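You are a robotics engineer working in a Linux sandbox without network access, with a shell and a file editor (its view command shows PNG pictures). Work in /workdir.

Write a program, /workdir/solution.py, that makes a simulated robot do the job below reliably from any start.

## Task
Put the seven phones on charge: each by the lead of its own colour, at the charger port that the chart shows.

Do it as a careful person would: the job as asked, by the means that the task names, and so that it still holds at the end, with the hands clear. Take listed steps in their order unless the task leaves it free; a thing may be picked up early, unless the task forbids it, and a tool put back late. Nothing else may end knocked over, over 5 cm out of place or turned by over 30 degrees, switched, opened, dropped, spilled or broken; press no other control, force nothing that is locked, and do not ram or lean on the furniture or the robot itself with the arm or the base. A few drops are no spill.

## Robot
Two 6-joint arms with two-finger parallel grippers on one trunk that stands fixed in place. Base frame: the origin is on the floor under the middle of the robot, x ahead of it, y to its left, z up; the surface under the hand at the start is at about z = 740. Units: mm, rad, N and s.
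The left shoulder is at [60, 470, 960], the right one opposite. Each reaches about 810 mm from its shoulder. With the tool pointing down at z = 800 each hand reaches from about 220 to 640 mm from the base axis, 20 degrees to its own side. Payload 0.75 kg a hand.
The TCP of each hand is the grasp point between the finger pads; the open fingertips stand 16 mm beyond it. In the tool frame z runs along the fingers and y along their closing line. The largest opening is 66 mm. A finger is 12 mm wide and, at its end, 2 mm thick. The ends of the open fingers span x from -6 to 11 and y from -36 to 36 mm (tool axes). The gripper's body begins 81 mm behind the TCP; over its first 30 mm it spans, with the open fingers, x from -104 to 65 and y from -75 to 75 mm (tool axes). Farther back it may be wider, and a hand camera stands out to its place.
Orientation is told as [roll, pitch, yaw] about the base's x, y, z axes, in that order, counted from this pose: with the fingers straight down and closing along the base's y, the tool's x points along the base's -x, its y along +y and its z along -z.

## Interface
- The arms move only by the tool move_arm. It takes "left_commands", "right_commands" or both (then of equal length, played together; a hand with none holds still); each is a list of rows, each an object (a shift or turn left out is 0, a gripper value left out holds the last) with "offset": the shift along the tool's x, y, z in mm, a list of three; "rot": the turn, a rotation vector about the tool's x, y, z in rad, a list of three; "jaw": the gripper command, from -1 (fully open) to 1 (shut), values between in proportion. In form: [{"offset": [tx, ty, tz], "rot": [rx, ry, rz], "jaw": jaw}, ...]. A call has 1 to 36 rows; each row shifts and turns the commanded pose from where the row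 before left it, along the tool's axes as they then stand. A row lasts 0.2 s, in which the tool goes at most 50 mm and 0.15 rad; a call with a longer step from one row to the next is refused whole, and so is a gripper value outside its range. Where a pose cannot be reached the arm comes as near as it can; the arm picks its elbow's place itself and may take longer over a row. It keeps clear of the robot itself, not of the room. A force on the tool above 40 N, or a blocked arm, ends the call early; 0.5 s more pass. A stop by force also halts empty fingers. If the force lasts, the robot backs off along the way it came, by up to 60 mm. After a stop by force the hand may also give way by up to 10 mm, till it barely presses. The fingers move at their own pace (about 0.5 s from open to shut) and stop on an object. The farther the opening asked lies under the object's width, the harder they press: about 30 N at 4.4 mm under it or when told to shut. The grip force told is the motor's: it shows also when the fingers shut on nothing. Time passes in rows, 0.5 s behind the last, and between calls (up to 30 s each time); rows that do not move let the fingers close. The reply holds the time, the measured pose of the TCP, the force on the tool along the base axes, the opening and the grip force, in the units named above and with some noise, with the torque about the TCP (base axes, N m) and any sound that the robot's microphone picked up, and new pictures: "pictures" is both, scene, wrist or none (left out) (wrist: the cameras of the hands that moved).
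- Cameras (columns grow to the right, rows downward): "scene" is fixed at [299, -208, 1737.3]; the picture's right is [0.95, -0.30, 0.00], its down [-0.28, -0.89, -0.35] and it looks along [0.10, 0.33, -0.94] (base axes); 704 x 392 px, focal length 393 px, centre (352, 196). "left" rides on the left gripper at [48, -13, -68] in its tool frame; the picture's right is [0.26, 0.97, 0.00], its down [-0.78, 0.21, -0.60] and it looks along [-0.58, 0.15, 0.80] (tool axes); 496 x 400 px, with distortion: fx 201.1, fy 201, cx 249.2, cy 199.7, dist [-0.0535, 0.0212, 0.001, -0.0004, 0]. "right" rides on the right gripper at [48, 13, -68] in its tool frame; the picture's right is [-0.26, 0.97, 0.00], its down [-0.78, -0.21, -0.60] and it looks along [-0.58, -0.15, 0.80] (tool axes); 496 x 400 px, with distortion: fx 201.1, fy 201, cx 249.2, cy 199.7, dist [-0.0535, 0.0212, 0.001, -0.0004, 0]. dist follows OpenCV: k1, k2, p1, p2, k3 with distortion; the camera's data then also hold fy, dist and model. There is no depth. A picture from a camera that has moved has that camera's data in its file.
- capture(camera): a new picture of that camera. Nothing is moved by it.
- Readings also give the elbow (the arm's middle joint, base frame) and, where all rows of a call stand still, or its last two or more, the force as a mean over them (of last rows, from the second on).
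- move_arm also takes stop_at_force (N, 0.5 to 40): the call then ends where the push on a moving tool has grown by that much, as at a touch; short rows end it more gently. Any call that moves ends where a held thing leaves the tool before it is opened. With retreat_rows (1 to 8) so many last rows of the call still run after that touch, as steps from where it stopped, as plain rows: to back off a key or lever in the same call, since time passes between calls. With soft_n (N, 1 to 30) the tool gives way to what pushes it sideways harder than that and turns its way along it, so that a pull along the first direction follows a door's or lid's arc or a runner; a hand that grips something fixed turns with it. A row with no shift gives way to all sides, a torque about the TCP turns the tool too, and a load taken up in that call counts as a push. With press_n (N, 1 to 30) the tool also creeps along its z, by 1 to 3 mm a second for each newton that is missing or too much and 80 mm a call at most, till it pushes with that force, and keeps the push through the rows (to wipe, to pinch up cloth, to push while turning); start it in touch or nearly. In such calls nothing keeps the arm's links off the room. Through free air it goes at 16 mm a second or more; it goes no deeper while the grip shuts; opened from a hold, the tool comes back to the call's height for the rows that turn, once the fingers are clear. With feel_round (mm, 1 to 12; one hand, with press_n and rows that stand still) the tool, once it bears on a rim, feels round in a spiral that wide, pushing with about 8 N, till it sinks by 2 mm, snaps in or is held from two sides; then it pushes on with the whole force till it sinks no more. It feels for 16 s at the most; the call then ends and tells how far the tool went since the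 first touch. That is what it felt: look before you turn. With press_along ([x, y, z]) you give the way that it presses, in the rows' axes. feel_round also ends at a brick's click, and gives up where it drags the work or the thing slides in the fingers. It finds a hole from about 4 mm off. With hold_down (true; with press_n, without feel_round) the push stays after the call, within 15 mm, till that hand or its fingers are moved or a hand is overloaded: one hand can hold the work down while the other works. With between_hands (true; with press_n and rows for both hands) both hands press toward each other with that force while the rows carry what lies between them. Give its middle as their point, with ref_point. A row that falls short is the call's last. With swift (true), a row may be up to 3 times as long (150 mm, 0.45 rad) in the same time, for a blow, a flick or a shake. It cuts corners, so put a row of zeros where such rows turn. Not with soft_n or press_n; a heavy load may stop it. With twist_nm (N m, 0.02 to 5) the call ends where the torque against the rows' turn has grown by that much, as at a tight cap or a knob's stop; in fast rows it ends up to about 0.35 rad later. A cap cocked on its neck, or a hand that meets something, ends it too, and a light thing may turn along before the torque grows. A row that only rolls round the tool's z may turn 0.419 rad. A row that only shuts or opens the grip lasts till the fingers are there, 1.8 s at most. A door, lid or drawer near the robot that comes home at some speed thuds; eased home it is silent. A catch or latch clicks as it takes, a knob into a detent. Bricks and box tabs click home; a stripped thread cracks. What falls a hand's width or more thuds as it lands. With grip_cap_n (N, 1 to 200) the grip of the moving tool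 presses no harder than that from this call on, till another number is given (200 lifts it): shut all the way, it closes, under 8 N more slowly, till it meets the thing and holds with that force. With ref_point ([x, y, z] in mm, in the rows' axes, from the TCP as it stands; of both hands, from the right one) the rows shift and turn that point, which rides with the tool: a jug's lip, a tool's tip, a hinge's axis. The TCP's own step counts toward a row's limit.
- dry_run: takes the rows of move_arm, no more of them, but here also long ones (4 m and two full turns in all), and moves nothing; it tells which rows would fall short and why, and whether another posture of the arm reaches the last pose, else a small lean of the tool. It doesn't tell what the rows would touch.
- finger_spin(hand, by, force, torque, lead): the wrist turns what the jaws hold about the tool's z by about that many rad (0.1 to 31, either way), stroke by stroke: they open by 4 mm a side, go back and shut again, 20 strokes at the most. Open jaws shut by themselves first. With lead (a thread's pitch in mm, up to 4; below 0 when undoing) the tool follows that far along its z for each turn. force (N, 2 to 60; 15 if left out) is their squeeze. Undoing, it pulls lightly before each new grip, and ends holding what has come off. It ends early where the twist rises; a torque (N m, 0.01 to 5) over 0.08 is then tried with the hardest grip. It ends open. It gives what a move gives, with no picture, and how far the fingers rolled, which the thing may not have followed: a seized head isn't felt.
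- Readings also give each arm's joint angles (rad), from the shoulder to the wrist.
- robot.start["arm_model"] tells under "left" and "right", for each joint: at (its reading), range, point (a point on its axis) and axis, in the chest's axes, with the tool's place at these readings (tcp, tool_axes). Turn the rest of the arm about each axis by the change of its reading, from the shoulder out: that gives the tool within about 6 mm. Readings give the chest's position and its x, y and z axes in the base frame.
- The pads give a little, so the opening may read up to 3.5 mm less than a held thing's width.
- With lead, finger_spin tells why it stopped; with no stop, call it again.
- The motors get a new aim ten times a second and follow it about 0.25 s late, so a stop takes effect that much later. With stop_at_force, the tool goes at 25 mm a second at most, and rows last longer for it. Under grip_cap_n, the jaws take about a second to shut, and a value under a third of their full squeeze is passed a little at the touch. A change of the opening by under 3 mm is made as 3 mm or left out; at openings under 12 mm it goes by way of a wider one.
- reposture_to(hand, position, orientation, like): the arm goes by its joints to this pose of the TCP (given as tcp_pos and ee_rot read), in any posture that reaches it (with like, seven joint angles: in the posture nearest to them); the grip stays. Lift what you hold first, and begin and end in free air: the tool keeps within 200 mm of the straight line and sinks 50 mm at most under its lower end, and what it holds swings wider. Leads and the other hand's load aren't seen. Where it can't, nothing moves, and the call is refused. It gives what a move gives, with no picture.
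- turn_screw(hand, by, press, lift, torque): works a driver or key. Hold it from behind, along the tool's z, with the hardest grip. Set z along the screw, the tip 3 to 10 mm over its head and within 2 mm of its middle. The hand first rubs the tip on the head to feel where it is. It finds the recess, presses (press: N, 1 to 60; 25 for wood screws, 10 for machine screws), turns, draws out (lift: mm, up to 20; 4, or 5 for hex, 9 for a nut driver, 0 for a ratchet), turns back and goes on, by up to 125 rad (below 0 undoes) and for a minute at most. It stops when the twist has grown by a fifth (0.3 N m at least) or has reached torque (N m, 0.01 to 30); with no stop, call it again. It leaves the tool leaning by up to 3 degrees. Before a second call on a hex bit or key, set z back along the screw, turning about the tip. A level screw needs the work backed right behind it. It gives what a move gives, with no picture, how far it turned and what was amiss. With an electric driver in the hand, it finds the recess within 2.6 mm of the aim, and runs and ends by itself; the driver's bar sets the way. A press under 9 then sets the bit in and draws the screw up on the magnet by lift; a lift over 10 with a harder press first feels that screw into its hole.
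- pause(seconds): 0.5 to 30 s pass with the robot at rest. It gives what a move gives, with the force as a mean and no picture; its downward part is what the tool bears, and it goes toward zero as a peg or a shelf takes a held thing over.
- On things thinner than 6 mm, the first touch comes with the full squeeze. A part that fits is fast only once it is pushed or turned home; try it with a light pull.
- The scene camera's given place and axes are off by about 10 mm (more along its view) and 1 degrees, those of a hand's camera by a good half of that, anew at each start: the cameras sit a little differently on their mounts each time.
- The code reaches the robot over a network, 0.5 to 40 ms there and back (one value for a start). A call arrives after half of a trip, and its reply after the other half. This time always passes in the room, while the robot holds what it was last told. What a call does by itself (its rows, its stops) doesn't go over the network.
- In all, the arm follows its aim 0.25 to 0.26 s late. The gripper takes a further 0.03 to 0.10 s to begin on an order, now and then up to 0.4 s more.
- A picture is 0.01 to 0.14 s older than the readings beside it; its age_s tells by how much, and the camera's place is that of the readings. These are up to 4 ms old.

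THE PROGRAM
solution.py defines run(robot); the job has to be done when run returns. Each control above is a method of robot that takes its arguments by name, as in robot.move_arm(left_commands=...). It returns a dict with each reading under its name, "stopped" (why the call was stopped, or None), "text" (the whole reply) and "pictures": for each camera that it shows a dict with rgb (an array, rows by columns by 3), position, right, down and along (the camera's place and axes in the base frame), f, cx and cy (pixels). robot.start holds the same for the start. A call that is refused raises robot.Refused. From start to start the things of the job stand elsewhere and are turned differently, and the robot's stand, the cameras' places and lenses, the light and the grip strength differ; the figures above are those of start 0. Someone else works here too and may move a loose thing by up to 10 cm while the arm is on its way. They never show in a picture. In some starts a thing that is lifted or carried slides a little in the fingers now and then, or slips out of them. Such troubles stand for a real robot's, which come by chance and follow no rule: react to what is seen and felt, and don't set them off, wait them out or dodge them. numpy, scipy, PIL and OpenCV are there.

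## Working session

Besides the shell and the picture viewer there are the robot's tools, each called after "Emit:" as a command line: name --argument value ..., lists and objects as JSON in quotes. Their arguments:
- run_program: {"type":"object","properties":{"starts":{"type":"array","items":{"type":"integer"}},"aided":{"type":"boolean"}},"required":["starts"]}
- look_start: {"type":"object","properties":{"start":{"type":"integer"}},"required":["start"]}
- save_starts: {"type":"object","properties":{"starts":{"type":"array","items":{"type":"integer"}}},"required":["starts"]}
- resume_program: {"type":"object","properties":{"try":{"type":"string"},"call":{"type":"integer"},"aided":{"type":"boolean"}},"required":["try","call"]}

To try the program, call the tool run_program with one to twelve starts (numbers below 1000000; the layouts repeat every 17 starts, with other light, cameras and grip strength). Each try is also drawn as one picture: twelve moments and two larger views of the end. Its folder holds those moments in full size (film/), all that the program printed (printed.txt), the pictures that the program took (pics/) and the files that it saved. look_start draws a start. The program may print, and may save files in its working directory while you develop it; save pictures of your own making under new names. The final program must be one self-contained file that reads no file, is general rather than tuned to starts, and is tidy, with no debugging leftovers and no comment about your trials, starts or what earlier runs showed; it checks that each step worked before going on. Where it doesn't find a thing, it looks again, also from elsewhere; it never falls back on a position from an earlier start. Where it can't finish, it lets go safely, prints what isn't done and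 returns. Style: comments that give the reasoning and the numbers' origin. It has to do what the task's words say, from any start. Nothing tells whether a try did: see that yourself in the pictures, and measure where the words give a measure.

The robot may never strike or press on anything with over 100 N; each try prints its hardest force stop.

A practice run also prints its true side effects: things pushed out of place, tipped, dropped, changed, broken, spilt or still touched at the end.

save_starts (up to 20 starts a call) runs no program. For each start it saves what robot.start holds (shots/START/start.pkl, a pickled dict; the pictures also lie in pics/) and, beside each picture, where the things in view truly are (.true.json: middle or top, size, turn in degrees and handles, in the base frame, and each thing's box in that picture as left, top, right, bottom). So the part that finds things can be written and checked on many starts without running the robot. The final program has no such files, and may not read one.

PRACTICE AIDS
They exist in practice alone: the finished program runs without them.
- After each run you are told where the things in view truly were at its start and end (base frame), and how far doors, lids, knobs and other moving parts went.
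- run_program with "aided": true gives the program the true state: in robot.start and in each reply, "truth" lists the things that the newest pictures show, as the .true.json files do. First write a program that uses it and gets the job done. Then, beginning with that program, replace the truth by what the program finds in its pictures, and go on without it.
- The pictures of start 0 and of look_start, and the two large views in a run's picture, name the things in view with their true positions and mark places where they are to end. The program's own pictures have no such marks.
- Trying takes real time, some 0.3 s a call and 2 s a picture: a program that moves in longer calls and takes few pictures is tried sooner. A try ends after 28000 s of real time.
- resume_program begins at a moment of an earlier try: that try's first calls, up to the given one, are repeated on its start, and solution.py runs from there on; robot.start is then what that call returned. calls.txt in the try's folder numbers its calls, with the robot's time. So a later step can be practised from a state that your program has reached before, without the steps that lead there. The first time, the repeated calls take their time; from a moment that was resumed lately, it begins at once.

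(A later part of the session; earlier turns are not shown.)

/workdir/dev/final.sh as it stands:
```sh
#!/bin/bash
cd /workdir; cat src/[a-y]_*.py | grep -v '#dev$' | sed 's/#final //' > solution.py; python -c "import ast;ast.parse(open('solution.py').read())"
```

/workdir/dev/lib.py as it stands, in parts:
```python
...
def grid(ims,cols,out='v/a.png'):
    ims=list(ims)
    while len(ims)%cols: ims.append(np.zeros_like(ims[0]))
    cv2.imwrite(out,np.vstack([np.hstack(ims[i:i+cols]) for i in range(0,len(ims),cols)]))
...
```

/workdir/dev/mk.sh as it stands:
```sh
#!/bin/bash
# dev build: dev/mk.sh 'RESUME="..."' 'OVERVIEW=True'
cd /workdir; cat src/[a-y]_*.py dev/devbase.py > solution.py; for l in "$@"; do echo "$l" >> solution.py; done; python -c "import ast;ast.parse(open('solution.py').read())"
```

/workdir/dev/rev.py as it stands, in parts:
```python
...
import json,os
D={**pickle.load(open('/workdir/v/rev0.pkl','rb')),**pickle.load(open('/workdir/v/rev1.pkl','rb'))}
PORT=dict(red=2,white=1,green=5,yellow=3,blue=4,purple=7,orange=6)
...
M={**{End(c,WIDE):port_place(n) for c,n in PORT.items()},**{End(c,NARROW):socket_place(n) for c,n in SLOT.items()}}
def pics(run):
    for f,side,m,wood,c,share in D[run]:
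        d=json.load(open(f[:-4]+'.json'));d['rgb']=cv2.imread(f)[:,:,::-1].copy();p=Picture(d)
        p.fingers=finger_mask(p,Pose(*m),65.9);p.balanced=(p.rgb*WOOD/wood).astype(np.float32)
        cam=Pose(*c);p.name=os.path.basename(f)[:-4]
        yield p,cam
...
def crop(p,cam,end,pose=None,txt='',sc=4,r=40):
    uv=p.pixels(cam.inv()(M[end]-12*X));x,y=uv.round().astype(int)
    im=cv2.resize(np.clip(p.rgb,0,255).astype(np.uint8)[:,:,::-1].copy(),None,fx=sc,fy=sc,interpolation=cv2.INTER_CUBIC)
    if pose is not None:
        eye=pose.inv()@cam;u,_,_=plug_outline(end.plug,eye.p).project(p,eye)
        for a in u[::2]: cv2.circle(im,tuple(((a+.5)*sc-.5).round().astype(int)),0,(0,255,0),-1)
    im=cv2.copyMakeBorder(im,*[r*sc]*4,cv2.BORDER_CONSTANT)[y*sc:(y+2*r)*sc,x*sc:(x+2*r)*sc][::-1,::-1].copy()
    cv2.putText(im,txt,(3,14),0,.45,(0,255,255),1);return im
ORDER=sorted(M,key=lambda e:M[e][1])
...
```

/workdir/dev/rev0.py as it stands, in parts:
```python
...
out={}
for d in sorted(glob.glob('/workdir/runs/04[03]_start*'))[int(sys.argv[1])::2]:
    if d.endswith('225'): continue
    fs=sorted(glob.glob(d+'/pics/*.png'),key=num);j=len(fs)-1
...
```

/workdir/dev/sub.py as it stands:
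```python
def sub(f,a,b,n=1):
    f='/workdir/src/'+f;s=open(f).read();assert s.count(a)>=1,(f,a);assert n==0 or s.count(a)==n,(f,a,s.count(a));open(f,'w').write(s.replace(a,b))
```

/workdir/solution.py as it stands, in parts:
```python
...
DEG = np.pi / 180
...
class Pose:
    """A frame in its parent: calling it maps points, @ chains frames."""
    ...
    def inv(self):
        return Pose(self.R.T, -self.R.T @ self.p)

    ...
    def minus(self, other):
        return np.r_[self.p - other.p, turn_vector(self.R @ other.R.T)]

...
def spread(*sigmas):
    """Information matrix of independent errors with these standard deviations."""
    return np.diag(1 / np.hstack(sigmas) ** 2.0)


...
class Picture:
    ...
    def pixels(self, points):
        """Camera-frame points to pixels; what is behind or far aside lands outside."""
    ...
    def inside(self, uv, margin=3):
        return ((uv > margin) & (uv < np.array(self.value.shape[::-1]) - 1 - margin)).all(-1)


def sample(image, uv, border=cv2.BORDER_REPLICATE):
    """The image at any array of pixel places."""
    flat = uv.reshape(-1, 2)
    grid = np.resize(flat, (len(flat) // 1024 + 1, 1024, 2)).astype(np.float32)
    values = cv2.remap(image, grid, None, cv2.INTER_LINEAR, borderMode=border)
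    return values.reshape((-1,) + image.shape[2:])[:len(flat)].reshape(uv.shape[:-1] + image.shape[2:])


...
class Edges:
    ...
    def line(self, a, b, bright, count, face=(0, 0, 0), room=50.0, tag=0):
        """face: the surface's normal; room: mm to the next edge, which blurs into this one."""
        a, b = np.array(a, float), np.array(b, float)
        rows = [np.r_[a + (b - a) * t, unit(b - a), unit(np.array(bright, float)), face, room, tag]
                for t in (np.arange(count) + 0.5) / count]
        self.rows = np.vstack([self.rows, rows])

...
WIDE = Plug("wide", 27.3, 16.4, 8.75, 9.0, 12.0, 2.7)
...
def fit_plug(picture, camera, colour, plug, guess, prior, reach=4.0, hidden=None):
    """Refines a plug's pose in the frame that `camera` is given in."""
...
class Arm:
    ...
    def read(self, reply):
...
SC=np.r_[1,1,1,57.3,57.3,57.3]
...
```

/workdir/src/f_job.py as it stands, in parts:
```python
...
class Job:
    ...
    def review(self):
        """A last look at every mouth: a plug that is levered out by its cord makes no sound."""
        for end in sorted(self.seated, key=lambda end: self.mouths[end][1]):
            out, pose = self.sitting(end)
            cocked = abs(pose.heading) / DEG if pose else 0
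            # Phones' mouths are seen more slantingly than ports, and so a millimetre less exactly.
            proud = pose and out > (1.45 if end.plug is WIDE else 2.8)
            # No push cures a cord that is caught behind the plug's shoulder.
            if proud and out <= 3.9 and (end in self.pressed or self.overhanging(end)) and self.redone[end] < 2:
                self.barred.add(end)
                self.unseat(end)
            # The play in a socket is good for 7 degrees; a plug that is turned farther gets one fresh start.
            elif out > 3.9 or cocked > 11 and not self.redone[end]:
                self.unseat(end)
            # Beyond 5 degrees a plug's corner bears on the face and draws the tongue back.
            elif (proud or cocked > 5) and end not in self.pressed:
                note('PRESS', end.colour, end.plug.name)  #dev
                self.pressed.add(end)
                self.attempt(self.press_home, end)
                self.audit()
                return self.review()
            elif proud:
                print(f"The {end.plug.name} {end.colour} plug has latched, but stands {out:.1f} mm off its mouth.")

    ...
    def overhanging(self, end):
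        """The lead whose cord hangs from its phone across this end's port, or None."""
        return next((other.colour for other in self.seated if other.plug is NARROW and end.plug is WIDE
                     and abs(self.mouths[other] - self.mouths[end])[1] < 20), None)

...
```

```bash
cd /workdir; python - <<'E'
exec(open('dev/sub.py').read())
sub('f_job.py','''            # No push cures a cord that is caught behind the plug's shoulder.
            if proud and out <= 3.9 and (end in self.pressed or self.overhanging(end)) and self.redone[end] < 2:
''','''            # No push cures a cord that is caught between a plug's shoulder and the charger.
            pinching = end.plug is WIDE and proud and out <= 3.9 and (end in self.pressed or self.overhanging(end))
            if pinching and self.redone[end] < 2:
''')
E
dev/mk.sh; timeout 250 python dev/fake2.py 033_125:32 yellow 2>&1 | tail -4
dev/final.sh; awk 'length>120' solution.py | wc -l; grep -n "#dev\|note(\|open(\|pickle" solution.py | head; python -m pyflakes solution.py 2>&1 | head; rm -rf old/src_049; cp -r src old/src_049; cp solution.py old/solution_final_049.py; diff old/solution_final_043.py solution.py
```

```text
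  down 4 [-0.21 -0.19  4.   -0.1   0.08 -0.09] [ 5.1 -3.3 -1.2]
  down 0.70 [-0.22 -0.21  0.68 -0.13  0.1  -0.11] [ 5.1 -3.3 -1.2]
  shut 2 0.10 [-0.22 -0.21  0.68 -0.13  0.1  -0.11]
True 3.0441734790802
0
python3.13: No module named pyflakes
1277c1277
<         """detour: how far aside to come down, because a cord hangs over the mouth."""
---
>         """Returns whether the plug went home. detour: how far aside to come down, past a hanging cord."""
1288c1288,1290
<         for k, aside in enumerate((0 * Z, Z, -Z, 2 * Z, 1.2 * Y, -1.2 * Y, -2 * Z)):
---
>         search = (0 * Z, Z, -Z, 2 * Z, 1.2 * Y, -1.2 * Y, -2 * Z)
>         # Under a hanging cord it may be that cord which is pushed on, so the search is cut short.
>         for k, aside in enumerate(search[:3] if detour else search):
1293c1295
<                 return
---
>                 return True
1295c1297
<         raise Trouble("the plug does not go in")
---
>         return False
1312c1314
< PATIENCE = 7500  # seconds; five times what the job takes if all goes well
---
> PATIENCE = 5500  # seconds; four times what the job takes if all goes well
1357c1359,1360
<         self.unlatched = set()  # ends that came out, but may still stick in their mouths
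---
>         self.unlatched = set()  # ends that are not latched, but may stick in their mouths
>         self.barred = set()  # ends that did not get past a cord that hangs before their port
1534,1535c1537
<         guesses = [(0, Pose(p=mouth - 0.5 * X)), (0.07, Pose(p=mouth - 5 * X)),
<                    (0.25, Pose(turn(-20 * DEG * Y), mouth - 5 * X))]
---
>         guesses = [(0, Pose(p=mouth - 0.5 * X)), (0.07, Pose(p=mouth - 5 * X))]
1536a1539,1542
>         for droop, heading in np.array([(15, 0), (27, 0), (27, -12), (27, 12)]) * DEG:
>             tip = Pose(turn(heading * Z) @ turn(-droop * Y), mouth + 1.5 * X)
>             guesses.append((0.25, tip @ Pose(p=-end.plug.tongue * X)))
>         shoulder = mouth + end.plug.height / 2 * Z + np.mgrid[-4:-1, -3:4, 0:1].reshape(3, -1).T
1546c1552,1556
<             if fits[0].share > 0.35 and shows(picture, arm.camera, *end, Pose(p=mouth)):
---
>             # Where a bare tongue shows in the shoulder's place, the plug is out whatever fits.
>             uv = picture.pixels(arm.camera.inv()(shoulder))
>             colours = COLOURS.keys() - ({"white"} - {end.colour})
>             clad = (np.max([sample(likeness(picture, colour), uv) for colour in colours], 0) > 0).mean() > 0.3
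>             if clad and fits[0].share > 0.35 and shows(picture, arm.camera, *end, Pose(p=mouth)):
1571a1582,1588
>             # Phones' mouths are seen more slantingly than ports, and so a millimetre less exactly.
>             proud = pose and out > (1.45 if end.plug is WIDE else 2.8)
>             # No push cures a cord that is caught between a plug's shoulder and the charger.
>             pinching = end.plug is WIDE and proud and out <= 3.9 and (end in self.pressed or self.overhanging(end))
>             if pinching and self.redone[end] < 2:
>                 self.barred.add(end)
>                 self.unseat(end)
1573c1590
<             if out > 3.9 or cocked > 11 and not self.redone[end]:
---
>             elif out > 3.9 or cocked > 11 and not self.redone[end]:
1575d1591
<             # Phones' mouths are seen more slantingly than ports, and so a millimetre less exactly.
1577c1593
<             elif pose and (out > (1.8 if end.plug is WIDE else 2.8) or cocked > 5) and end not in self.pressed:
---
>             elif (proud or cocked > 5) and end not in self.pressed:
1581a1598,1599
>             elif proud:
>                 print(f"The {end.plug.name} {end.colour} plug has latched, but stands {out:.1f} mm off its mouth.")
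1837a1856
>             self.unlatched.discard(self.hold.end)
1867a1887
>         self.unlatched.discard(hold.end)
1869a1890,1894
>     def put_aside(self):
>         if not (place := self.free_place(self.hold.end, self.hold.grip, self.hold.tip)):
>             raise Trouble("there is no room to lay the plug down")
>         self.put_down(place)
> 
1967a1993
>             self.unlatched.discard(end)
2006,2009c2032
<     def draw_out(self, end):
<         """Unplugs the one end of a tangled lead, and pulls it out far enough for its middle to lie free."""
<         grip = self.grip_seated(end)
<         way = self.laying(grip.arm, 330, np.pi)
---
>     def unplug(self, end, grip):
2013a2037,2043
>         self.seen[end] = Pose(p=self.mouths[end] - 30 * X)
> 
>     def draw_out(self, end):
>         """Unplugs the one end of a tangled lead, and pulls it out far enough for its middle to lie free."""
>         grip = self.grip_seated(end)
>         way = self.laying(grip.arm, 330, np.pi)
>         self.unplug(end, grip)
2017a2048,2052
>     def overhanging(self, end):
>         """The lead whose cord hangs from its phone across this end's port, or None."""
>         return next((other.colour for other in self.seated if other.plug is NARROW and end.plug is WIDE
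>                      and abs(self.mouths[other] - self.mouths[end])[1] < 20), None)
> 
2019,2025c2054,2059
<         """A phone's cord hangs across the port below it and curves toward its own; go round the other side."""
<         for colour, plug in self.seated:
<             phone, port = (self.mouths[End(colour, kind)][1] for kind in (NARROW, WIDE))
<             if plug is NARROW and end.plug is WIDE and abs(phone - self.mouths[end][1]) < 20:
<                 # Half a plug, a finger and half a cord make 12 mm; as much again is to spare.
<                 return phone + np.copysign(24, phone - port) - self.mouths[end][1]
<         return 0.0
---
>         """How far aside to come down. A hanging cord mostly curves toward its own port, so go the other way."""
>         if not (colour := self.overhanging(end)):
>             return 0.0
>         _, _, port, phone = self.course(colour)
>         # Half a plug, a finger and half a cord make 12 mm; as much again is to spare.
>         return phone + np.copysign(24, phone - port) - self.mouths[end][1]
2030c2064,2065
<         self.unlatched.discard(end)
---
>         # A cord that hangs too steeply to be pushed aside has to go; its phone is plugged in again later.
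>         barring = end in self.barred and self.overhanging(end)
2031a2067,2072
>             self.unlatched.discard(end)
>             if barring:
>                 self.barred.remove(end)
>                 phone = End(barring, NARROW)
>                 self.unplug(phone, self.grip_seated(phone))
>                 return self.put_aside()
2046a2088,2089
>             if barring:
>                 return self.put_aside()
2050c2093,2096
<         self.hold.insert(self.mouths[end], self.detour(end))
---
>         self.unlatched.add(end)  # if the fingers slide off in the push, it stays in its mouth
>         if not self.hold.insert(self.mouths[end], self.detour(end)):
>             self.barred.add(end)
>             raise Trouble("the plug does not go in")
2060,2061c2106,2107
<                 elif place := self.free_place(hold.end, hold.grip, hold.tip):
<                     self.put_down(place)
---
>                 else:
>                     self.put_aside()
2248c2294
<     for arm in job.arms:
---
>     for arm in 2 * job.arms:  # an arm that stops short gets a second go
```

Emit:
run_program --starts '[228,229,230,231,232,233,234,235,236,237,238,239]' --aided false

```text
start 228: the program ran to its end; ended at 1343 s after 734 calls; force stops 3, the hardest at 40 N; side effects: none; picture: runs/049_start228/film.png
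truly, at the start (base frame, mm): red lead middle [273.0, 314.0, 742.0]; wide red plug middle [381.0, 294.0, 744.0], turned -113.0 degrees; narrow red plug middle [361.0, 252.0, 744.0], turned -113.0 degrees; white lead middle [389.0, 362.0, 742.0]; wide white plug middle [475.0, 430.0, 744.0], turned -64.0 degrees; narrow white plug middle [494.0, 388.0, 744.0], turned -64.0 degrees; green lead middle [348.0, 129.0, 742.0]; wide green plug middle [458.0, 124.0, 744.0], turned -104.0 degrees; narrow green plug middle [445.0, 80.0, 744.0], turned -104.0 degrees; yellow lead middle [264.0, 212.0, 743.0]; wide yellow plug middle [370.0, 177.0, 744.0], turned -120.0 degrees; narrow yellow plug middle [342.0, 139.0, 744.0], turned -119.0 degrees; blue lead middle [264.0, -111.0, 742.0]; wide blue plug middle [367.0, -72.0, 744.0], turned -81.0 degrees; narrow blue plug middle [371.0, -117.0, 744.0], turned -81.0 degrees; purple lead middle [333.0, -38.0, 742.0]
truly, at the end (base frame, mm): red lead middle [449.0, 276.0, 762.0]; wide red plug middle [500.0, 182.0, 760.0], turned -91.0 degrees; narrow red plug middle [550.0, 342.0, 795.0], turned -89.0 degrees; white lead middle [442.0, 281.0, 764.0]; wide white plug middle [500.0, 228.0, 760.0], turned -90.0 degrees; narrow white plug middle [550.0, 258.0, 795.0], turned -90.0 degrees; green lead middle [443.0, 129.0, 763.0]; wide green plug middle [500.0, 44.0, 760.0], turned -91.0 degrees; narrow green plug middle [550.0, 174.0, 795.0], turned -90.0 degrees; yellow lead middle [429.0, 85.0, 762.0]; wide yellow plug middle [500.0, 136.0, 760.0], turned -90.0 degrees; narrow yellow plug middle [550.0, 90.0, 795.0], turned -90.0 degrees; blue lead middle [428.0, 27.0, 760.0]; wide blue plug middle [500.0, 90.0, 760.0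], turned -90.0 degrees; narrow blue plug middle [550.0, 7.0, 795.0], turned -93.0 degrees; purple lead middle [431.0, -93.0, 763.0]
All seven phones are on charge.

start 229: the program ran to its end; ended at 1250 s after 707 calls; force stops 5, the hardest at 40 N; side effects: none; picture: runs/049_start229/film.png
truly, at the start (base frame, mm): red lead middle [250.0, 216.0, 742.0]; wide red plug middle [326.0, 295.0, 744.0], turned -56.0 degrees; narrow red plug middle [350.0, 256.0, 744.0], turned -56.0 degrees; white lead middle [345.0, 347.0, 742.0]; wide white plug middle [452.0, 372.0, 744.0], turned -89.0 degrees; narrow white plug middle [451.0, 326.0, 744.0], turned -89.0 degrees; green lead middle [278.0, 82.0, 742.0]; wide green plug middle [380.0, 123.0, 744.0], turned -80.0 degrees; narrow green plug middle [385.0, 78.0, 744.0], turned -80.0 degrees; yellow lead middle [357.0, 119.0, 743.0]; wide yellow plug middle [463.0, 148.0, 744.0], turned -88.0 degrees; narrow yellow plug middle [463.0, 102.0, 744.0], turned -88.0 degrees; blue lead middle [284.0, -134.0, 742.0]; wide blue plug middle [382.0, -85.0, 744.0], turned -76.0 degrees; narrow blue plug middle [391.0, -130.0, 744.0], turned -76.0 degrees; purple lead middle [288.0, -60.0, 742.0]
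truly, at the end (base frame, mm): red lead middle [448.0, 274.0, 762.0]; wide red plug middle [500.0, 182.0, 760.0], turned -90.0 degrees; narrow red plug middle [550.0, 341.0, 796.0], turned -87.0 degrees; white lead middle [441.0, 280.0, 765.0]; wide white plug middle [500.0, 228.0, 760.0], turned -90.0 degrees; narrow white plug middle [550.0, 258.0, 796.0], turned -90.0 degrees; green lead middle [442.0, 128.0, 764.0]; wide green plug middle [500.0, 44.0, 760.0], turned -91.0 degrees; narrow green plug middle [550.0, 174.0, 795.0], turned -89.0 degrees; yellow lead middle [438.0, 94.0, 754.0]; wide yellow plug middle [500.0, 136.0, 760.0], turned -91.0 degrees; narrow yellow plug middle [550.0, 90.0, 796.0], turned -91.0 degrees; blue lead middle [429.0, 29.0, 760.0]; wide blue plug middle [500.0, 90.0, 760.0], turned -89.0 degrees; narrow blue plug middle [550.0, 6.0, 796.0], turned -90.0 degrees; purple lead middle [432.0, -94.0, 761.0]
All seven phones are on charge.

start 230: the program ran to its end; ended at 5554 s after 2623 calls; force stops 10, the hardest at 54 N; side effects: none; picture: runs/049_start230/film.png
truly, at the start (base frame, mm): red lead middle [283.0, 310.0, 742.0]; wide red plug middle [389.0, 282.0, 744.0], turned -117.0 degrees; narrow red plug middle [366.0, 242.0, 744.0], turned -117.0 degrees; white lead middle [397.0, 444.0, 742.0]; wide white plug middle [505.0, 420.0, 744.0], turned -114.0 degrees; narrow white plug middle [484.0, 379.0, 744.0], turned -114.0 degrees; green lead middle [298.0, 120.0, 743.0]; wide green plug middle [407.0, 99.0, 744.0], turned -113.0 degrees; narrow green plug middle [387.0, 58.0, 744.0], turned -113.0 degrees; yellow lead middle [340.0, 195.0, 742.0]; wide yellow plug middle [450.0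, 206.0, 744.0], turned -97.0 degrees; narrow yellow plug middle [442.0, 160.0, 744.0], turned -97.0 degrees; blue lead middle [382.0, -2.0, 742.0]; wide blue plug middle [483.0, -45.0, 744.0], turned -125.0 degrees; narrow blue plug middle [455.0, -81.0, 744.0], turned -125.0 degrees; purple lead middle [367.0, 114.0, 742.0]
truly, at the end (base frame, mm): red lead middle [464.0, 275.0, 756.0]; wide red plug middle [500.0, 182.0, 760.0], turned -91.0 degrees; narrow red plug middle [550.0, 341.0, 795.0], turned -87.0 degrees; white lead middle [496.0, 254.0, 777.0]; wide white plug middle [500.0, 228.0, 760.0], turned 90.0 degrees; narrow white plug middle [550.0, 258.0, 796.0], turned -90.0 degrees; green lead middle [446.0, 124.0, 765.0]; wide green plug middle [498.0, 45.0, 761.0], turned -96.0 degrees; narrow green plug middle [550.0, 173.0, 795.0], turned -87.0 degrees; yellow lead middle [433.0, 88.0, 767.0]; wide yellow plug middle [500.0, 136.0, 760.0], turned -91.0 degrees; narrow yellow plug middle [550.0, 89.0, 796.0], turned -88.0 degrees; blue lead middle [309.0, 477.0, 764.0]; wide blue plug middle [271.0, 401.0, 753.0], turned 88.0 degrees; narrow blue plug middle [424.0, 429.0, 744.0], turned -165.0 degrees; purple lead middle [425.0, -78.0, 779.0]
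as far along as the tool got.
The narrow blue plug: the plug is not where it was seen.
The narrow blue plug: the plug is not where it was seen.
The narrow blue plug: the plug is not where it was seen.
The narrow blue plug: the plug is not where it was seen.
The wide blue plug: the fingers are 7.7 mm apart, which is not the plug's width.
The wide blue plug: the fingers are 7.7 mm apart, which is not the plug's width.
The wide blue plug: the fingers are 8.0 mm apart, which is not the plug's width.
The wide blue plug: the fingers are 7.7 mm apart, which is not the plug's width.
The wide blue plug: the fingers are 7.0 mm apart, which is not the plug's width.
The narrow white plug: the fingers are 6.7 mm apart, which is not the plug's width.
The narrow white plug: stopped in row 1 (left hand): the force on the tool passed its limit at 50 N (the readings are from after the stop); the commanded pose is now the measured one.
The narrow white plug: the fingers are 7.0 mm apart, which is not the plug's width.
The narrow white plug: the fingers are 7.0 mm apart, which is not the plug's width.
The narrow white plug: the fingers are 7.0 mm apart, which is not the plug's width.
stopped in row 3 (left hand): the force on the tool passed its limit at 54 N (the readings are from after the stop); the commanded pose is now the measured one.
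The narrow white plug: the fingers are 6.7 mm apart, which is not the plug's width.
The narrow white plug: the fingers are 6.7 mm apart, which is not the plug's width.
The narrow white plug: the fingers are 6.7 mm apart, which is not the plug's width.
The narrow white plug: the fingers are 6.7 mm apart, which is not the plug's width.
The narrow white plug: stopped in row 4 (left hand): the force on the tool passed its limit at 42 N (the readings are from after the stop); the commanded pose is now the measured one.
The narrow blue plug: the fingers are 7.0 mm apart, which is not the plug's width.
The narrow blue plug: the plug cannot be made out between the fingers.
The narrow blue plug: the plug cannot be made out between the fingers.
The narrow blue plug: the plug cannot be made out between the fingers.
The narrow blue plug: the plug cannot be made out between the fingers.
stopped in row 12 (left hand): the force on the tool passed its limit at 40 N (the readings are from after the stop); the commanded pose is now the measured one.
the fingers did not shut on the blue cord alone.
Not plugged in: the wide blue plug, the narrow blue plug.

start 231: the program ran to its end; ended at 1245 s after 718 calls; force stops 3, the hardest at 40 N; side effects: none; picture: runs/049_start231/film.png
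truly, at the start (base frame, mm): red lead middle [363.0, 332.0, 742.0]; wide red plug middle [473.0, 332.0, 744.0], turned -102.0 degrees; narrow red plug middle [461.0, 288.0, 744.0], turned -102.0 degrees; white lead middle [427.0, 419.0, 742.0]; wide white plug middle [534.0, 446.0, 744.0], turned -88.0 degrees; narrow white plug middle [533.0, 400.0, 744.0], turned -88.0 degrees; green lead middle [367.0, 113.0, 742.0]; wide green plug middle [476.0, 96.0, 744.0], turned -111.0 degrees; narrow green plug middle [458.0, 54.0, 744.0], turned -111.0 degrees; yellow lead middle [350.0, 248.0, 742.0]; wide yellow plug middle [455.0, 215.0, 744.0], turned -120.0 degrees; narrow yellow plug middle [430.0, 176.0, 744.0], turned -120.0 degrees; blue lead middle [367.0, -112.0, 742.0]; wide blue plug middle [476.0, -101.0, 744.0], turned -97.0 degrees; narrow blue plug middle [469.0, -146.0, 744.0], turned -97.0 degrees; purple lead middle [355.0, -32.0, 742.0]
truly, at the end (base frame, mm): red lead middle [449.0, 275.0, 761.0]; wide red plug middle [500.0, 182.0, 760.0], turned -90.0 degrees; narrow red plug middle [550.0, 342.0, 795.0], turned -90.0 degrees; white lead middle [443.0, 282.0, 765.0]; wide white plug middle [500.0, 228.0, 759.0], turned -91.0 degrees; narrow white plug middle [550.0, 258.0, 796.0], turned -90.0 degrees; green lead middle [452.0, 130.0, 758.0]; wide green plug middle [500.0, 44.0, 760.0], turned -92.0 degrees; narrow green plug middle [550.0, 174.0, 796.0], turned -90.0 degrees; yellow lead middle [429.0, 84.0, 763.0]; wide yellow plug middle [500.0, 136.0, 760.0], turned -89.0 degrees; narrow yellow plug middle [550.0, 90.0, 796.0], turned -89.0 degrees; blue lead middle [430.0, 28.0, 758.0]; wide blue plug middle [500.0, 90.0, 760.0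], turned -90.0 degrees; narrow blue plug middle [550.0, 7.0, 795.0], turned -92.0 degrees; purple lead middle [432.0, -97.0, 761.0]
All seven phones are on charge.

start 232: the program ran to its end; ended at 1272 s after 721 calls; force stops 3, the hardest at 40 N; side effects: none; picture: runs/049_start232/film.png
truly, at the start (base frame, mm): red lead middle [245.0, 255.0, 742.0]; wide red plug middle [320.0, 335.0, 744.0], turned -56.0 degrees; narrow red plug middle [345.0, 295.0, 744.0], turned -56.0 degrees; white lead middle [344.0, 435.0, 742.0]; wide white plug middle [423.0, 512.0, 744.0], turned -58.0 degrees; narrow white plug middle [446.0, 472.0, 744.0], turned -58.0 degrees; green lead middle [325.0, 171.0, 742.0]; wide green plug middle [436.0, 166.0, 744.0], turned -105.0 degrees; narrow green plug middle [422.0, 122.0, 744.0], turned -105.0 degrees; yellow lead middle [367.0, 298.0, 744.0]; wide yellow plug middle [461.0, 263.0, 744.0], turned -123.0 degrees; narrow yellow plug middle [433.0, 226.0, 744.0], turned -123.0 degrees; blue lead middle [352.0, -109.0, 742.0]; wide blue plug middle [433.0, -35.0, 744.0], turned -60.0 degrees; narrow blue plug middle [454.0, -76.0, 744.0], turned -60.0 degrees; purple lead middle [358.0, 57.0, 742.0]
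truly, at the end (base frame, mm): red lead middle [448.0, 324.0, 762.0]; wide red plug middle [501.0, 232.0, 760.0], turned -90.0 degrees; narrow red plug middle [550.0, 392.0, 796.0], turned -88.0 degrees; white lead middle [442.0, 331.0, 765.0]; wide white plug middle [500.0, 278.0, 760.0], turned -90.0 degrees; narrow white plug middle [550.0, 308.0, 796.0], turned -90.0 degrees; green lead middle [454.0, 180.0, 758.0]; wide green plug middle [500.0, 94.0, 760.0], turned -91.0 degrees; narrow green plug middle [550.0, 224.0, 796.0], turned -90.0 degrees; yellow lead middle [433.0, 151.0, 761.0]; wide yellow plug middle [500.0, 186.0, 760.0], turned -90.0 degrees; narrow yellow plug middle [550.0, 140.0, 795.0], turned -90.0 degrees; blue lead middle [429.0, 80.0, 758.0]; wide blue plug middle [500.0, 140.0, 760.0], turned -90.0 degrees; narrow blue plug middle [550.0, 57.0, 796.0], turned -93.0 degrees; purple lead middle [431.0, -46.0, 761.0]
All seven phones are on charge.

start 233: the program ran to its end; ended at 1325 s after 738 calls; force stops 2, the hardest at 40 N; side effects: none; picture: runs/049_start233/film.png
truly, at the start (base frame, mm): red lead middle [252.0, 260.0, 742.0]; wide red plug middle [359.0, 284.0, 744.0], turned -90.0 degrees; narrow red plug middle [357.0, 238.0, 744.0], turned -90.0 degrees; white lead middle [333.0, 422.0, 742.0]; wide white plug middle [443.0, 435.0, 744.0], turned -95.0 degrees; narrow white plug middle [436.0, 390.0, 744.0], turned -95.0 degrees; green lead middle [275.0, 135.0, 742.0]; wide green plug middle [380.0, 170.0, 744.0], turned -84.0 degrees; narrow green plug middle [383.0, 124.0, 744.0], turned -84.0 degrees; yellow lead middle [371.0, 187.0, 743.0]; wide yellow plug middle [474.0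, 221.0, 744.0], turned -84.0 degrees; narrow yellow plug middle [477.0, 175.0, 744.0], turned -84.0 degrees; blue lead middle [298.0, -40.0, 743.0]; wide blue plug middle [408.0, -37.0, 745.0], turned -97.0 degrees; narrow blue plug middle [398.0, -80.0, 744.0], turned -101.0 degrees; purple lead middle [338.0, 11.0, 743.0]
truly, at the end (base frame, mm): red lead middle [444.0, 326.0, 767.0]; wide red plug middle [500.0, 232.0, 760.0], turned -90.0 degrees; narrow red plug middle [550.0, 392.0, 796.0], turned -90.0 degrees; white lead middle [444.0, 333.0, 764.0]; wide white plug middle [500.0, 278.0, 760.0], turned -90.0 degrees; narrow white plug middle [550.0, 308.0, 795.0], turned -91.0 degrees; green lead middle [442.0, 178.0, 766.0]; wide green plug middle [500.0, 94.0, 760.0], turned -90.0 degrees; narrow green plug middle [550.0, 224.0, 795.0], turned -90.0 degrees; yellow lead middle [435.0, 151.0, 754.0]; wide yellow plug middle [500.0, 186.0, 760.0], turned -90.0 degrees; narrow yellow plug middle [550.0, 140.0, 795.0], turned -91.0 degrees; blue lead middle [432.0, 78.0, 758.0]; wide blue plug middle [500.0, 140.0, 760.0], turned -90.0 degrees; narrow blue plug middle [550.0, 56.0, 796.0], turned -90.0 degrees; purple lead middle [431.0, -43.0, 764.0]
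The wide orange plug: stopped in row 2 (left hand): the force on the tool passed its limit at 40 N (the readings are from after the stop); the commanded pose is now the measured one.
All seven phones are on charge.

start 234: the program ran to its end; ended at 1686 s after 936 calls; force stops 4, the hardest at 40 N; side effects: none; picture: runs/049_start234/film.png
truly, at the start (base frame, mm): red lead middle [376.0, 221.0, 742.0]; wide red plug middle [468.0, 280.0, 744.0], turned -70.0 degrees; narrow red plug middle [482.0, 236.0, 744.0], turned -70.0 degrees; white lead middle [438.0, 304.0, 742.0]; wide white plug middle [531.0, 364.0, 744.0], turned -68.0 degrees; narrow white plug middle [546.0, 320.0, 744.0], turned -68.0 degrees; green lead middle [381.0, 18.0, 742.0]; wide green plug middle [481.0, 56.0, 744.0], turned -84.0 degrees; narrow green plug middle [492.0, 11.0, 744.0], turned -82.0 degrees; yellow lead middle [308.0, 117.0, 742.0]; wide yellow plug middle [392.0, 189.0, 744.0], turned -61.0 degrees; narrow yellow plug middle [412.0, 148.0, 744.0], turned -61.0 degrees; blue lead middle [287.0, -60.0, 742.0]; wide blue plug middle [394.0, -69.0, 744.0], turned -107.0 degrees; narrow blue plug middle [383.0, -113.0, 744.0], turned -109.0 degrees; purple lead middle [285.0, 23.0, 744.0]
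truly, at the end (base frame, mm): red lead middle [447.0, 274.0, 766.0]; wide red plug middle [500.0, 182.0, 760.0], turned -90.0 degrees; narrow red plug middle [550.0, 342.0, 796.0], turned -90.0 degrees; white lead middle [452.0, 289.0, 762.0]; wide white plug middle [500.0, 228.0, 760.0], turned -90.0 degrees; narrow white plug middle [550.0, 258.0, 795.0], turned -90.0 degrees; green lead middle [441.0, 128.0, 763.0]; wide green plug middle [500.0, 44.0, 760.0], turned -91.0 degrees; narrow green plug middle [550.0, 174.0, 795.0], turned -90.0 degrees; yellow lead middle [430.0, 98.0, 755.0]; wide yellow plug middle [500.0, 136.0, 759.0], turned -90.0 degrees; narrow yellow plug middle [550.0, 90.0, 795.0], turned -92.0 degrees; blue lead middle [427.0, 30.0, 761.0]; wide blue plug middle [500.0, 90.0, 760.0], turned -90.0 degrees; narrow blue plug middle [550.0, 7.0, 795.0], turned -95.0 degrees; purple lead middle [432.0, -95.0, 761.0]
The wide white plug: the fingers shut on something else than the plug alone.
The wide white plug: the plug cannot be made out between the fingers.
The narrow blue plug: the fingers shut on something else than the plug alone.
All seven phones are on charge.

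start 235: the program ran to its end; ended at 1178 s after 673 calls; force stops 7, the hardest at 40 N; side effects: none; picture: runs/049_start235/film.png
truly, at the start (base frame, mm): red lead middle [306.0, 299.0, 742.0]; wide red plug middle [415.0, 314.0, 744.0], turned -94.0 degrees; narrow red plug middle [409.0, 268.0, 744.0], turned -94.0 degrees; white lead middle [296.0, 456.0, 742.0]; wide white plug middle [406.0, 447.0, 744.0], turned -107.0 degrees; narrow white plug middle [390.0, 404.0, 744.0], turned -107.0 degrees; green lead middle [406.0, 144.0, 742.0]; wide green plug middle [484.0, 222.0, 744.0], turned -89.0 degrees; narrow green plug middle [483.0, 176.0, 744.0], turned -89.0 degrees; yellow lead middle [301.0, 222.0, 742.0]; wide yellow plug middle [406.0, 187.0, 744.0], turned -121.0 degrees; narrow yellow plug middle [380.0, 148.0, 744.0], turned -121.0 degrees; blue lead middle [257.0, -80.0, 742.0]; wide blue plug middle [366.0, -93.0, 744.0], turned -109.0 degrees; narrow blue plug middle [349.0, -136.0, 744.0], turned -109.0 degrees; purple lead middle [330.0, -53.0, 742.0]
truly, at the end (base frame, mm): red lead middle [448.0, 274.0, 762.0]; wide red plug middle [501.0, 182.0, 760.0], turned -90.0 degrees; narrow red plug middle [550.0, 342.0, 795.0], turned -89.0 degrees; white lead middle [442.0, 281.0, 764.0]; wide white plug middle [500.0, 228.0, 760.0], turned -90.0 degrees; narrow white plug middle [550.0, 258.0, 795.0], turned -90.0 degrees; green lead middle [456.0, 120.0, 767.0]; wide green plug middle [500.0, 44.0, 760.0], turned -91.0 degrees; narrow green plug middle [550.0, 174.0, 796.0], turned -91.0 degrees; yellow lead middle [437.0, 74.0, 759.0]; wide yellow plug middle [500.0, 136.0, 760.0], turned -90.0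 degrees; narrow yellow plug middle [550.0, 90.0, 795.0], turned -90.0 degrees; blue lead middle [428.0, 30.0, 758.0]; wide blue plug middle [500.0, 90.0, 760.0], turned -90.0 degrees; narrow blue plug middle [550.0, 6.0, 795.0], turned -91.0 degrees; purple lead middle [425.0, -65.0, 759.0]
All seven phones are on charge.

start 236: the program ran to its end; ended at 1522 s after 779 calls; force stops 1, the hardest at 40 N; side effects: none; picture: runs/049_start236/film.png
truly, at the start (base frame, mm): red lead middle [384.0, 207.0, 742.0]; wide red plug middle [481.0, 257.0, 744.0], turned -75.0 degrees; narrow red plug middle [491.0, 212.0, 744.0], turned -75.0 degrees; white lead middle [396.0, 467.0, 742.0]; wide white plug middle [502.0, 434.0, 744.0], turned -120.0 degrees; narrow white plug middle [477.0, 395.0, 744.0], turned -120.0 degrees; green lead middle [384.0, 98.0, 744.0]; wide green plug middle [487.0, 132.0, 744.0], turned -85.0 degrees; narrow green plug middle [492.0, 87.0, 744.0], turned -86.0 degrees; yellow lead middle [301.0, 98.0, 744.0]; wide yellow plug middle [405.0, 138.0, 744.0], turned -83.0 degrees; narrow yellow plug middle [408.0, 91.0, 744.0], turned -79.0 degrees; blue lead middle [392.0, -180.0, 742.0]; wide blue plug middle [477.0, -134.0, 744.0], turned -54.0 degrees; narrow blue plug middle [503.0, -172.0, 744.0], turned -54.0 degrees; purple lead middle [364.0, 53.0, 743.0]
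truly, at the end (base frame, mm): red lead middle [448.0, 275.0, 762.0]; wide red plug middle [500.0, 182.0, 760.0], turned -90.0 degrees; narrow red plug middle [550.0, 342.0, 796.0], turned -89.0 degrees; white lead middle [441.0, 280.0, 764.0]; wide white plug middle [500.0, 228.0, 760.0], turned -90.0 degrees; narrow white plug middle [550.0, 258.0, 795.0], turned -90.0 degrees; green lead middle [445.0, 128.0, 768.0]; wide green plug middle [500.0, 44.0, 760.0], turned -90.0 degrees; narrow green plug middle [550.0, 174.0, 796.0], turned -90.0 degrees; yellow lead middle [432.0, 84.0, 758.0]; wide yellow plug middle [500.0, 136.0, 760.0], turned -90.0 degrees; narrow yellow plug middle [550.0, 90.0, 795.0], turned -90.0 degrees; blue lead middle [428.0, 40.0, 759.0]; wide blue plug middle [500.0, 90.0, 760.0], turned -89.0 degrees; narrow blue plug middle [550.0, 5.0, 795.0], turned -86.0 degrees; purple lead middle [434.0, -98.0, 759.0]
All seven phones are on charge.

start 237: the program ran to its end; ended at 1274 s after 728 calls; force stops 1, the hardest at 40 N; side effects: none; picture: runs/049_start237/film.png
truly, at the start (base frame, mm): red lead middle [270.0, 316.0, 742.0]; wide red plug middle [377.0, 289.0, 744.0], turned -116.0 degrees; narrow red plug middle [355.0, 249.0, 744.0], turned -116.0 degrees; white lead middle [343.0, 397.0, 742.0]; wide white plug middle [453.0, 386.0, 744.0], turned -108.0 degrees; narrow white plug middle [437.0, 343.0, 744.0], turned -108.0 degrees; green lead middle [375.0, 106.0, 742.0]; wide green plug middle [483.0, 126.0, 744.0], turned -91.0 degrees; narrow green plug middle [479.0, 80.0, 744.0], turned -91.0 degrees; yellow lead middle [252.0, 164.0, 742.0]; wide yellow plug middle [357.0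, 198.0, 744.0], turned -84.0 degrees; narrow yellow plug middle [360.0, 152.0, 744.0], turned -84.0 degrees; blue lead middle [346.0, -158.0, 742.0]; wide blue plug middle [435.0, -94.0, 744.0], turned -66.0 degrees; narrow blue plug middle [451.0, -137.0, 744.0], turned -66.0 degrees; purple lead middle [298.0, -48.0, 742.0]
truly, at the end (base frame, mm): red lead middle [454.0, 280.0, 762.0]; wide red plug middle [500.0, 182.0, 760.0], turned -90.0 degrees; narrow red plug middle [550.0, 341.0, 795.0], turned -88.0 degrees; white lead middle [453.0, 286.0, 770.0]; wide white plug middle [500.0, 228.0, 760.0], turned -89.0 degrees; narrow white plug middle [550.0, 258.0, 795.0], turned -90.0 degrees; green lead middle [443.0, 129.0, 760.0]; wide green plug middle [500.0, 44.0, 760.0], turned -91.0 degrees; narrow green plug middle [550.0, 174.0, 795.0], turned -90.0 degrees; yellow lead middle [429.0, 84.0, 764.0]; wide yellow plug middle [500.0, 136.0, 760.0], turned -90.0 degrees; narrow yellow plug middle [550.0, 90.0, 795.0], turned -89.0 degrees; blue lead middle [427.0, 28.0, 761.0]; wide blue plug middle [500.0, 90.0, 760.0], turned -90.0 degrees; narrow blue plug middle [550.0, 6.0, 795.0], turned -90.0 degrees; purple lead middle [431.0, -92.0, 763.0]
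All seven phones are on charge.

start 238: the program ran to its end; ended at 1470 s after 800 calls; force stops 7, the hardest at 40 N; side effects: none; picture: runs/049_start238/film.png
truly, at the start (base frame, mm): red lead middle [381.0, 347.0, 742.0]; wide red plug middle [493.0, 346.0, 744.0], turned -115.0 degrees; narrow red plug middle [472.0, 306.0, 744.0], turned -115.0 degrees; white lead middle [295.0, 398.0, 742.0]; wide white plug middle [402.0, 428.0, 744.0], turned -87.0 degrees; narrow white plug middle [402.0, 381.0, 744.0], turned -87.0 degrees; green lead middle [381.0, 35.0, 742.0]; wide green plug middle [484.0, 74.0, 744.0], turned -81.0 degrees; narrow green plug middle [489.0, 28.0, 744.0], turned -81.0 degrees; yellow lead middle [301.0, 229.0, 742.0]; wide yellow plug middle [411.0, 217.0, 744.0], turned -108.0 degrees; narrow yellow plug middle [394.0, 174.0, 744.0], turned -108.0 degrees; blue lead middle [283.0, -80.0, 742.0]; wide blue plug middle [388.0, -115.0, 744.0], turned -120.0 degrees; narrow blue plug middle [363.0, -153.0, 744.0], turned -120.0 degrees; purple lead middle [369.0, -70.0, 742.0]
truly, at the end (base frame, mm): red lead middle [453.0, 278.0, 761.0]; wide red plug middle [500.0, 182.0, 760.0], turned -90.0 degrees; narrow red plug middle [550.0, 342.0, 796.0], turned -89.0 degrees; white lead middle [443.0, 281.0, 764.0]; wide white plug middle [500.0, 228.0, 760.0], turned -90.0 degrees; narrow white plug middle [550.0, 258.0, 796.0], turned -90.0 degrees; green lead middle [450.0, 129.0, 759.0]; wide green plug middle [500.0, 44.0, 760.0], turned -92.0 degrees; narrow green plug middle [550.0, 174.0, 796.0], turned -90.0 degrees; yellow lead middle [429.0, 85.0, 763.0]; wide yellow plug middle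 [500.0, 136.0, 760.0], turned -90.0 degrees; narrow yellow plug middle [550.0, 90.0, 795.0], turned -90.0 degrees; blue lead middle [427.0, 30.0, 759.0]; wide blue plug middle [500.0, 90.0, 760.0], turned -90.0 degrees; narrow blue plug middle [550.0, 6.0, 795.0], turned -93.0 degrees; purple lead middle [438.0, -60.0, 759.0]
The narrow purple plug: the fingers shut on something else than the plug alone.
All seven phones are on charge.

start 239: the program ran to its end; ended at 1247 s after 706 calls; force stops 5, the hardest at 40 N; side effects: none; picture: runs/049_start239/film.png
truly, at the start (base frame, mm): red lead middle [412.0, 334.0, 744.0]; wide red plug middle [520.0, 365.0, 744.0], turned -104.0 degrees; narrow red plug middle [506.0, 321.0, 744.0], turned -105.0 degrees; white lead middle [333.0, 344.0, 742.0]; wide white plug middle [427.0, 403.0, 744.0], turned -70.0 degrees; narrow white plug middle [440.0, 359.0, 744.0], turned -70.0 degrees; green lead middle [287.0, 57.0, 742.0]; wide green plug middle [388.0, 100.0, 744.0], turned -80.0 degrees; narrow green plug middle [395.0, 54.0, 744.0], turned -80.0 degrees; yellow lead middle [304.0, 218.0, 742.0]; wide yellow plug middle [412.0, 239.0, 744.0], turned -91.0 degrees; narrow yellow plug middle [409.0, 193.0, 744.0], turned -91.0 degrees; blue lead middle [276.0, -42.0, 742.0]; wide blue plug middle [379.0, -81.0, 744.0], turned -123.0 degrees; narrow blue plug middle [352.0, -118.0, 744.0], turned -123.0 degrees; purple lead middle [371.0, 59.0, 746.0]
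truly, at the end (base frame, mm): red lead middle [451.0, 273.0, 762.0]; wide red plug middle [500.0, 182.0, 760.0], turned -90.0 degrees; narrow red plug middle [550.0, 342.0, 796.0], turned -88.0 degrees; white lead middle [441.0, 279.0, 765.0]; wide white plug middle [500.0, 228.0, 760.0], turned -90.0 degrees; narrow white plug middle [550.0, 258.0, 796.0], turned -90.0 degrees; green lead middle [452.0, 130.0, 760.0]; wide green plug middle [500.0, 44.0, 760.0], turned -91.0 degrees; narrow green plug middle [550.0, 174.0, 796.0], turned -91.0 degrees; yellow lead middle [430.0, 85.0, 762.0]; wide yellow plug middle [500.0, 136.0, 760.0], turned -90.0 degrees; narrow yellow plug middle [550.0, 90.0, 795.0], turned -90.0 degrees; blue lead middle [428.0, 29.0, 759.0]; wide blue plug middle [500.0, 90.0, 760.0], turned -89.0 degrees; narrow blue plug middle [550.0, 6.0, 795.0], turned -91.0 degrees; purple lead middle [433.0, -91.0, 764.0]
All seven phones are on charge.
```

```bash
cd /workdir; cmp solution.py old/solution_final_049.py && echo "final in place"; sed -e "s#04\[03\]_start#049_start#; s#endswith('225')#endswith('230')#; s#v/rev{#v/revb{#" dev/rev0.py > dev/rev0b.py; export OMP_NUM_THREADS=1; (python dev/rev0b.py 0 & python dev/rev0b.py 1; wait)
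sed -e "s#v/rev0.pkl#v/revb0.pkl#; s#v/rev1.pkl#v/revb1.pkl#" dev/rev.py > dev/revb.py
cat > dev/rev4.py <<'E'
exec(open('/workdir/dev/revb.py').read())
ims=[];prior=spread(3, 1, 0.7, 2 * DEG, 3 * DEG, 4 * DEG)
for run in sorted(D):
    ps=list(pics(run));line=[]
    for end in ORDER[:4]:
        # the nearest view that is not hidden by a finger
        def score(pc):
            p,c=pc;uv=p.pixels(c.inv()(M[end]+np.array([[0,0,0],[-25,0,0]])))
            return abs(c.p[1]-M[end][1])+999*(not p.inside(uv).all() or sample(p.fingers,uv).any())
        p,c=min(ps,key=score);f=fit_plug(p,c,*end,Pose(p=M[end]-.5*X),prior);d=f.pose.minus(Pose(p=M[end]))*SC
        line.append(f'{end.colour[0]}{end.plug.name[0]} share {f.share:.2f} out {-d[0]:.1f} yaw {d[5]:.0f}')
        ims.append(crop(p,c,end,None,f'{run[-3:]} {p.name}',sc=2,r=52))
    print(run,' | '.join(line))
grid(ims,8)
E
python dev/rev4.py
```

```text
final in place
049_start229 14 14
049_start228 15 15
049_start232 15 15
049_start231 16 16
049_start234 14 14
049_start233 14 14
049_start236 14 14
049_start235 14 14
049_start238 15 15
049_start237 14 14
049_start239 14 14
049_start228 on share 0.88 out 0.6 yaw 1 | pn share 0.93 out 0.7 yaw 0 | pw share 0.70 out 0.3 yaw 1 | ow share 0.93 out 0.6 yaw 4
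049_start229 on share 0.99 out -0.0 yaw -1 | pn share 0.93 out -1.0 yaw 0 | pw share 0.89 out 0.5 yaw -0 | ow share 0.88 out 0.3 yaw 1
049_start231 on share 0.93 out 0.2 yaw 0 | pn share 0.84 out -1.0 yaw 2 | pw share 0.82 out 0.5 yaw 2 | ow share 0.99 out 1.0 yaw 4
049_start232 on share 0.84 out 1.0 yaw -1 | pn share 0.91 out 1.4 yaw 4 | pw share 0.91 out 0.7 yaw 1 | ow share 0.94 out 0.4 yaw 0
049_start233 on share 0.91 out 0.7 yaw -1 | pn share 0.91 out 1.3 yaw 0 | pw share 0.87 out 0.5 yaw -1 | ow share 0.98 out 0.6 yaw -1
049_start234 on share 0.85 out 0.6 yaw -0 | pn share 0.91 out 0.7 yaw 0 | pw share 0.91 out 0.6 yaw 0 | ow share 1.00 out 0.4 yaw 2
049_start235 on share 0.97 out -0.1 yaw -1 | pn share 0.94 out 1.0 yaw 0 | pw share 0.94 out 0.7 yaw 1 | ow share 0.93 out 0.5 yaw 2
049_start236 on share 0.99 out 0.1 yaw -2 | pn share 0.96 out 1.2 yaw 2 | pw share 0.70 out 0.7 yaw 3 | ow share 1.00 out 0.7 yaw 3
049_start237 on share 0.90 out 1.0 yaw -0 | pn share 0.90 out 1.2 yaw 0 | pw share 0.91 out 0.7 yaw -1 | ow share 0.95 out 0.1 yaw 1
049_start238 on share 0.90 out 0.1 yaw 2 | pn share 0.88 out 0.6 yaw 1 | pw share 0.83 out 0.8 yaw -0 | ow share 0.95 out 0.5 yaw 4
049_start239 on share 0.96 out 0.2 yaw -0 | pn share 0.85 out 0.6 yaw 0 | pw share 0.79 out 0.5 yaw 1 | ow share 0.90 out 0.4 yaw 2
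```

View /workdir/v/a.png

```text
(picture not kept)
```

```bash
cd /workdir; cut -c1-150 runs/049_start230/printed.txt | uniq -c | head -50
```

```text
      1 The wide purple plug: the plug is not where it was seen.
      1 The wide purple plug: the left hand stopped short.
      1 The narrow purple plug: the plug is not to be seen.
      1 the fingers did not shut on the purple cord alone.
      1 The narrow blue plug: the plug cannot be made out between the fingers.
      1 The narrow blue plug: the fingers are too far forward for the plug to go home.
      2 The narrow blue plug: the plug cannot be made out between the fingers.
      1 The narrow blue plug: the fingers are 7.0 mm apart, which is not the plug's width.
      1 the fingers did not shut on the blue cord alone.
      2 the blue cord is not where it was seen.
      1 The wide blue plug: the fingers are 7.7 mm apart, which is not the plug's width.
      1 The narrow blue plug: stopped in row 32 (left hand): the force on the tool changed by as much as was asked; the commanded pose now lies on the row's l
      4 The narrow blue plug: the plug is not where it was seen.
      2 The wide blue plug: the fingers are 7.7 mm apart, which is not the plug's width.
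      1 The wide blue plug: the fingers are 8.0 mm apart, which is not the plug's width.
      1 The wide blue plug: the fingers are 7.7 mm apart, which is not the plug's width.
      1 The wide blue plug: the fingers are 7.0 mm apart, which is not the plug's width.
      1 The narrow white plug: the fingers are 6.7 mm apart, which is not the plug's width.
      1 The narrow white plug: stopped in row 1 (left hand): the force on the tool passed its limit at 50 N (the readings are from after the stop); the comman
      3 The narrow white plug: the fingers are 7.0 mm apart, which is not the plug's width.
      1 stopped in row 3 (left hand): the force on the tool passed its limit at 54 N (the readings are from after the stop); the commanded pose is now the mea
      4 The narrow white plug: the fingers are 6.7 mm apart, which is not the plug's width.
      1 The narrow white plug: stopped in row 4 (left hand): the force on the tool passed its limit at 42 N (the readings are from after the stop); the comman
      1 The narrow blue plug: the fingers are 7.0 mm apart, which is not the plug's width.
      4 The narrow blue plug: the plug cannot be made out between the fingers.
      1 stopped in row 12 (left hand): the force on the tool passed its limit at 40 N (the readings are from after the stop); the commanded pose is now the me
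      1 the fingers did not shut on the blue cord alone.
      1 Not plugged in: the wide blue plug, the narrow blue plug.
```

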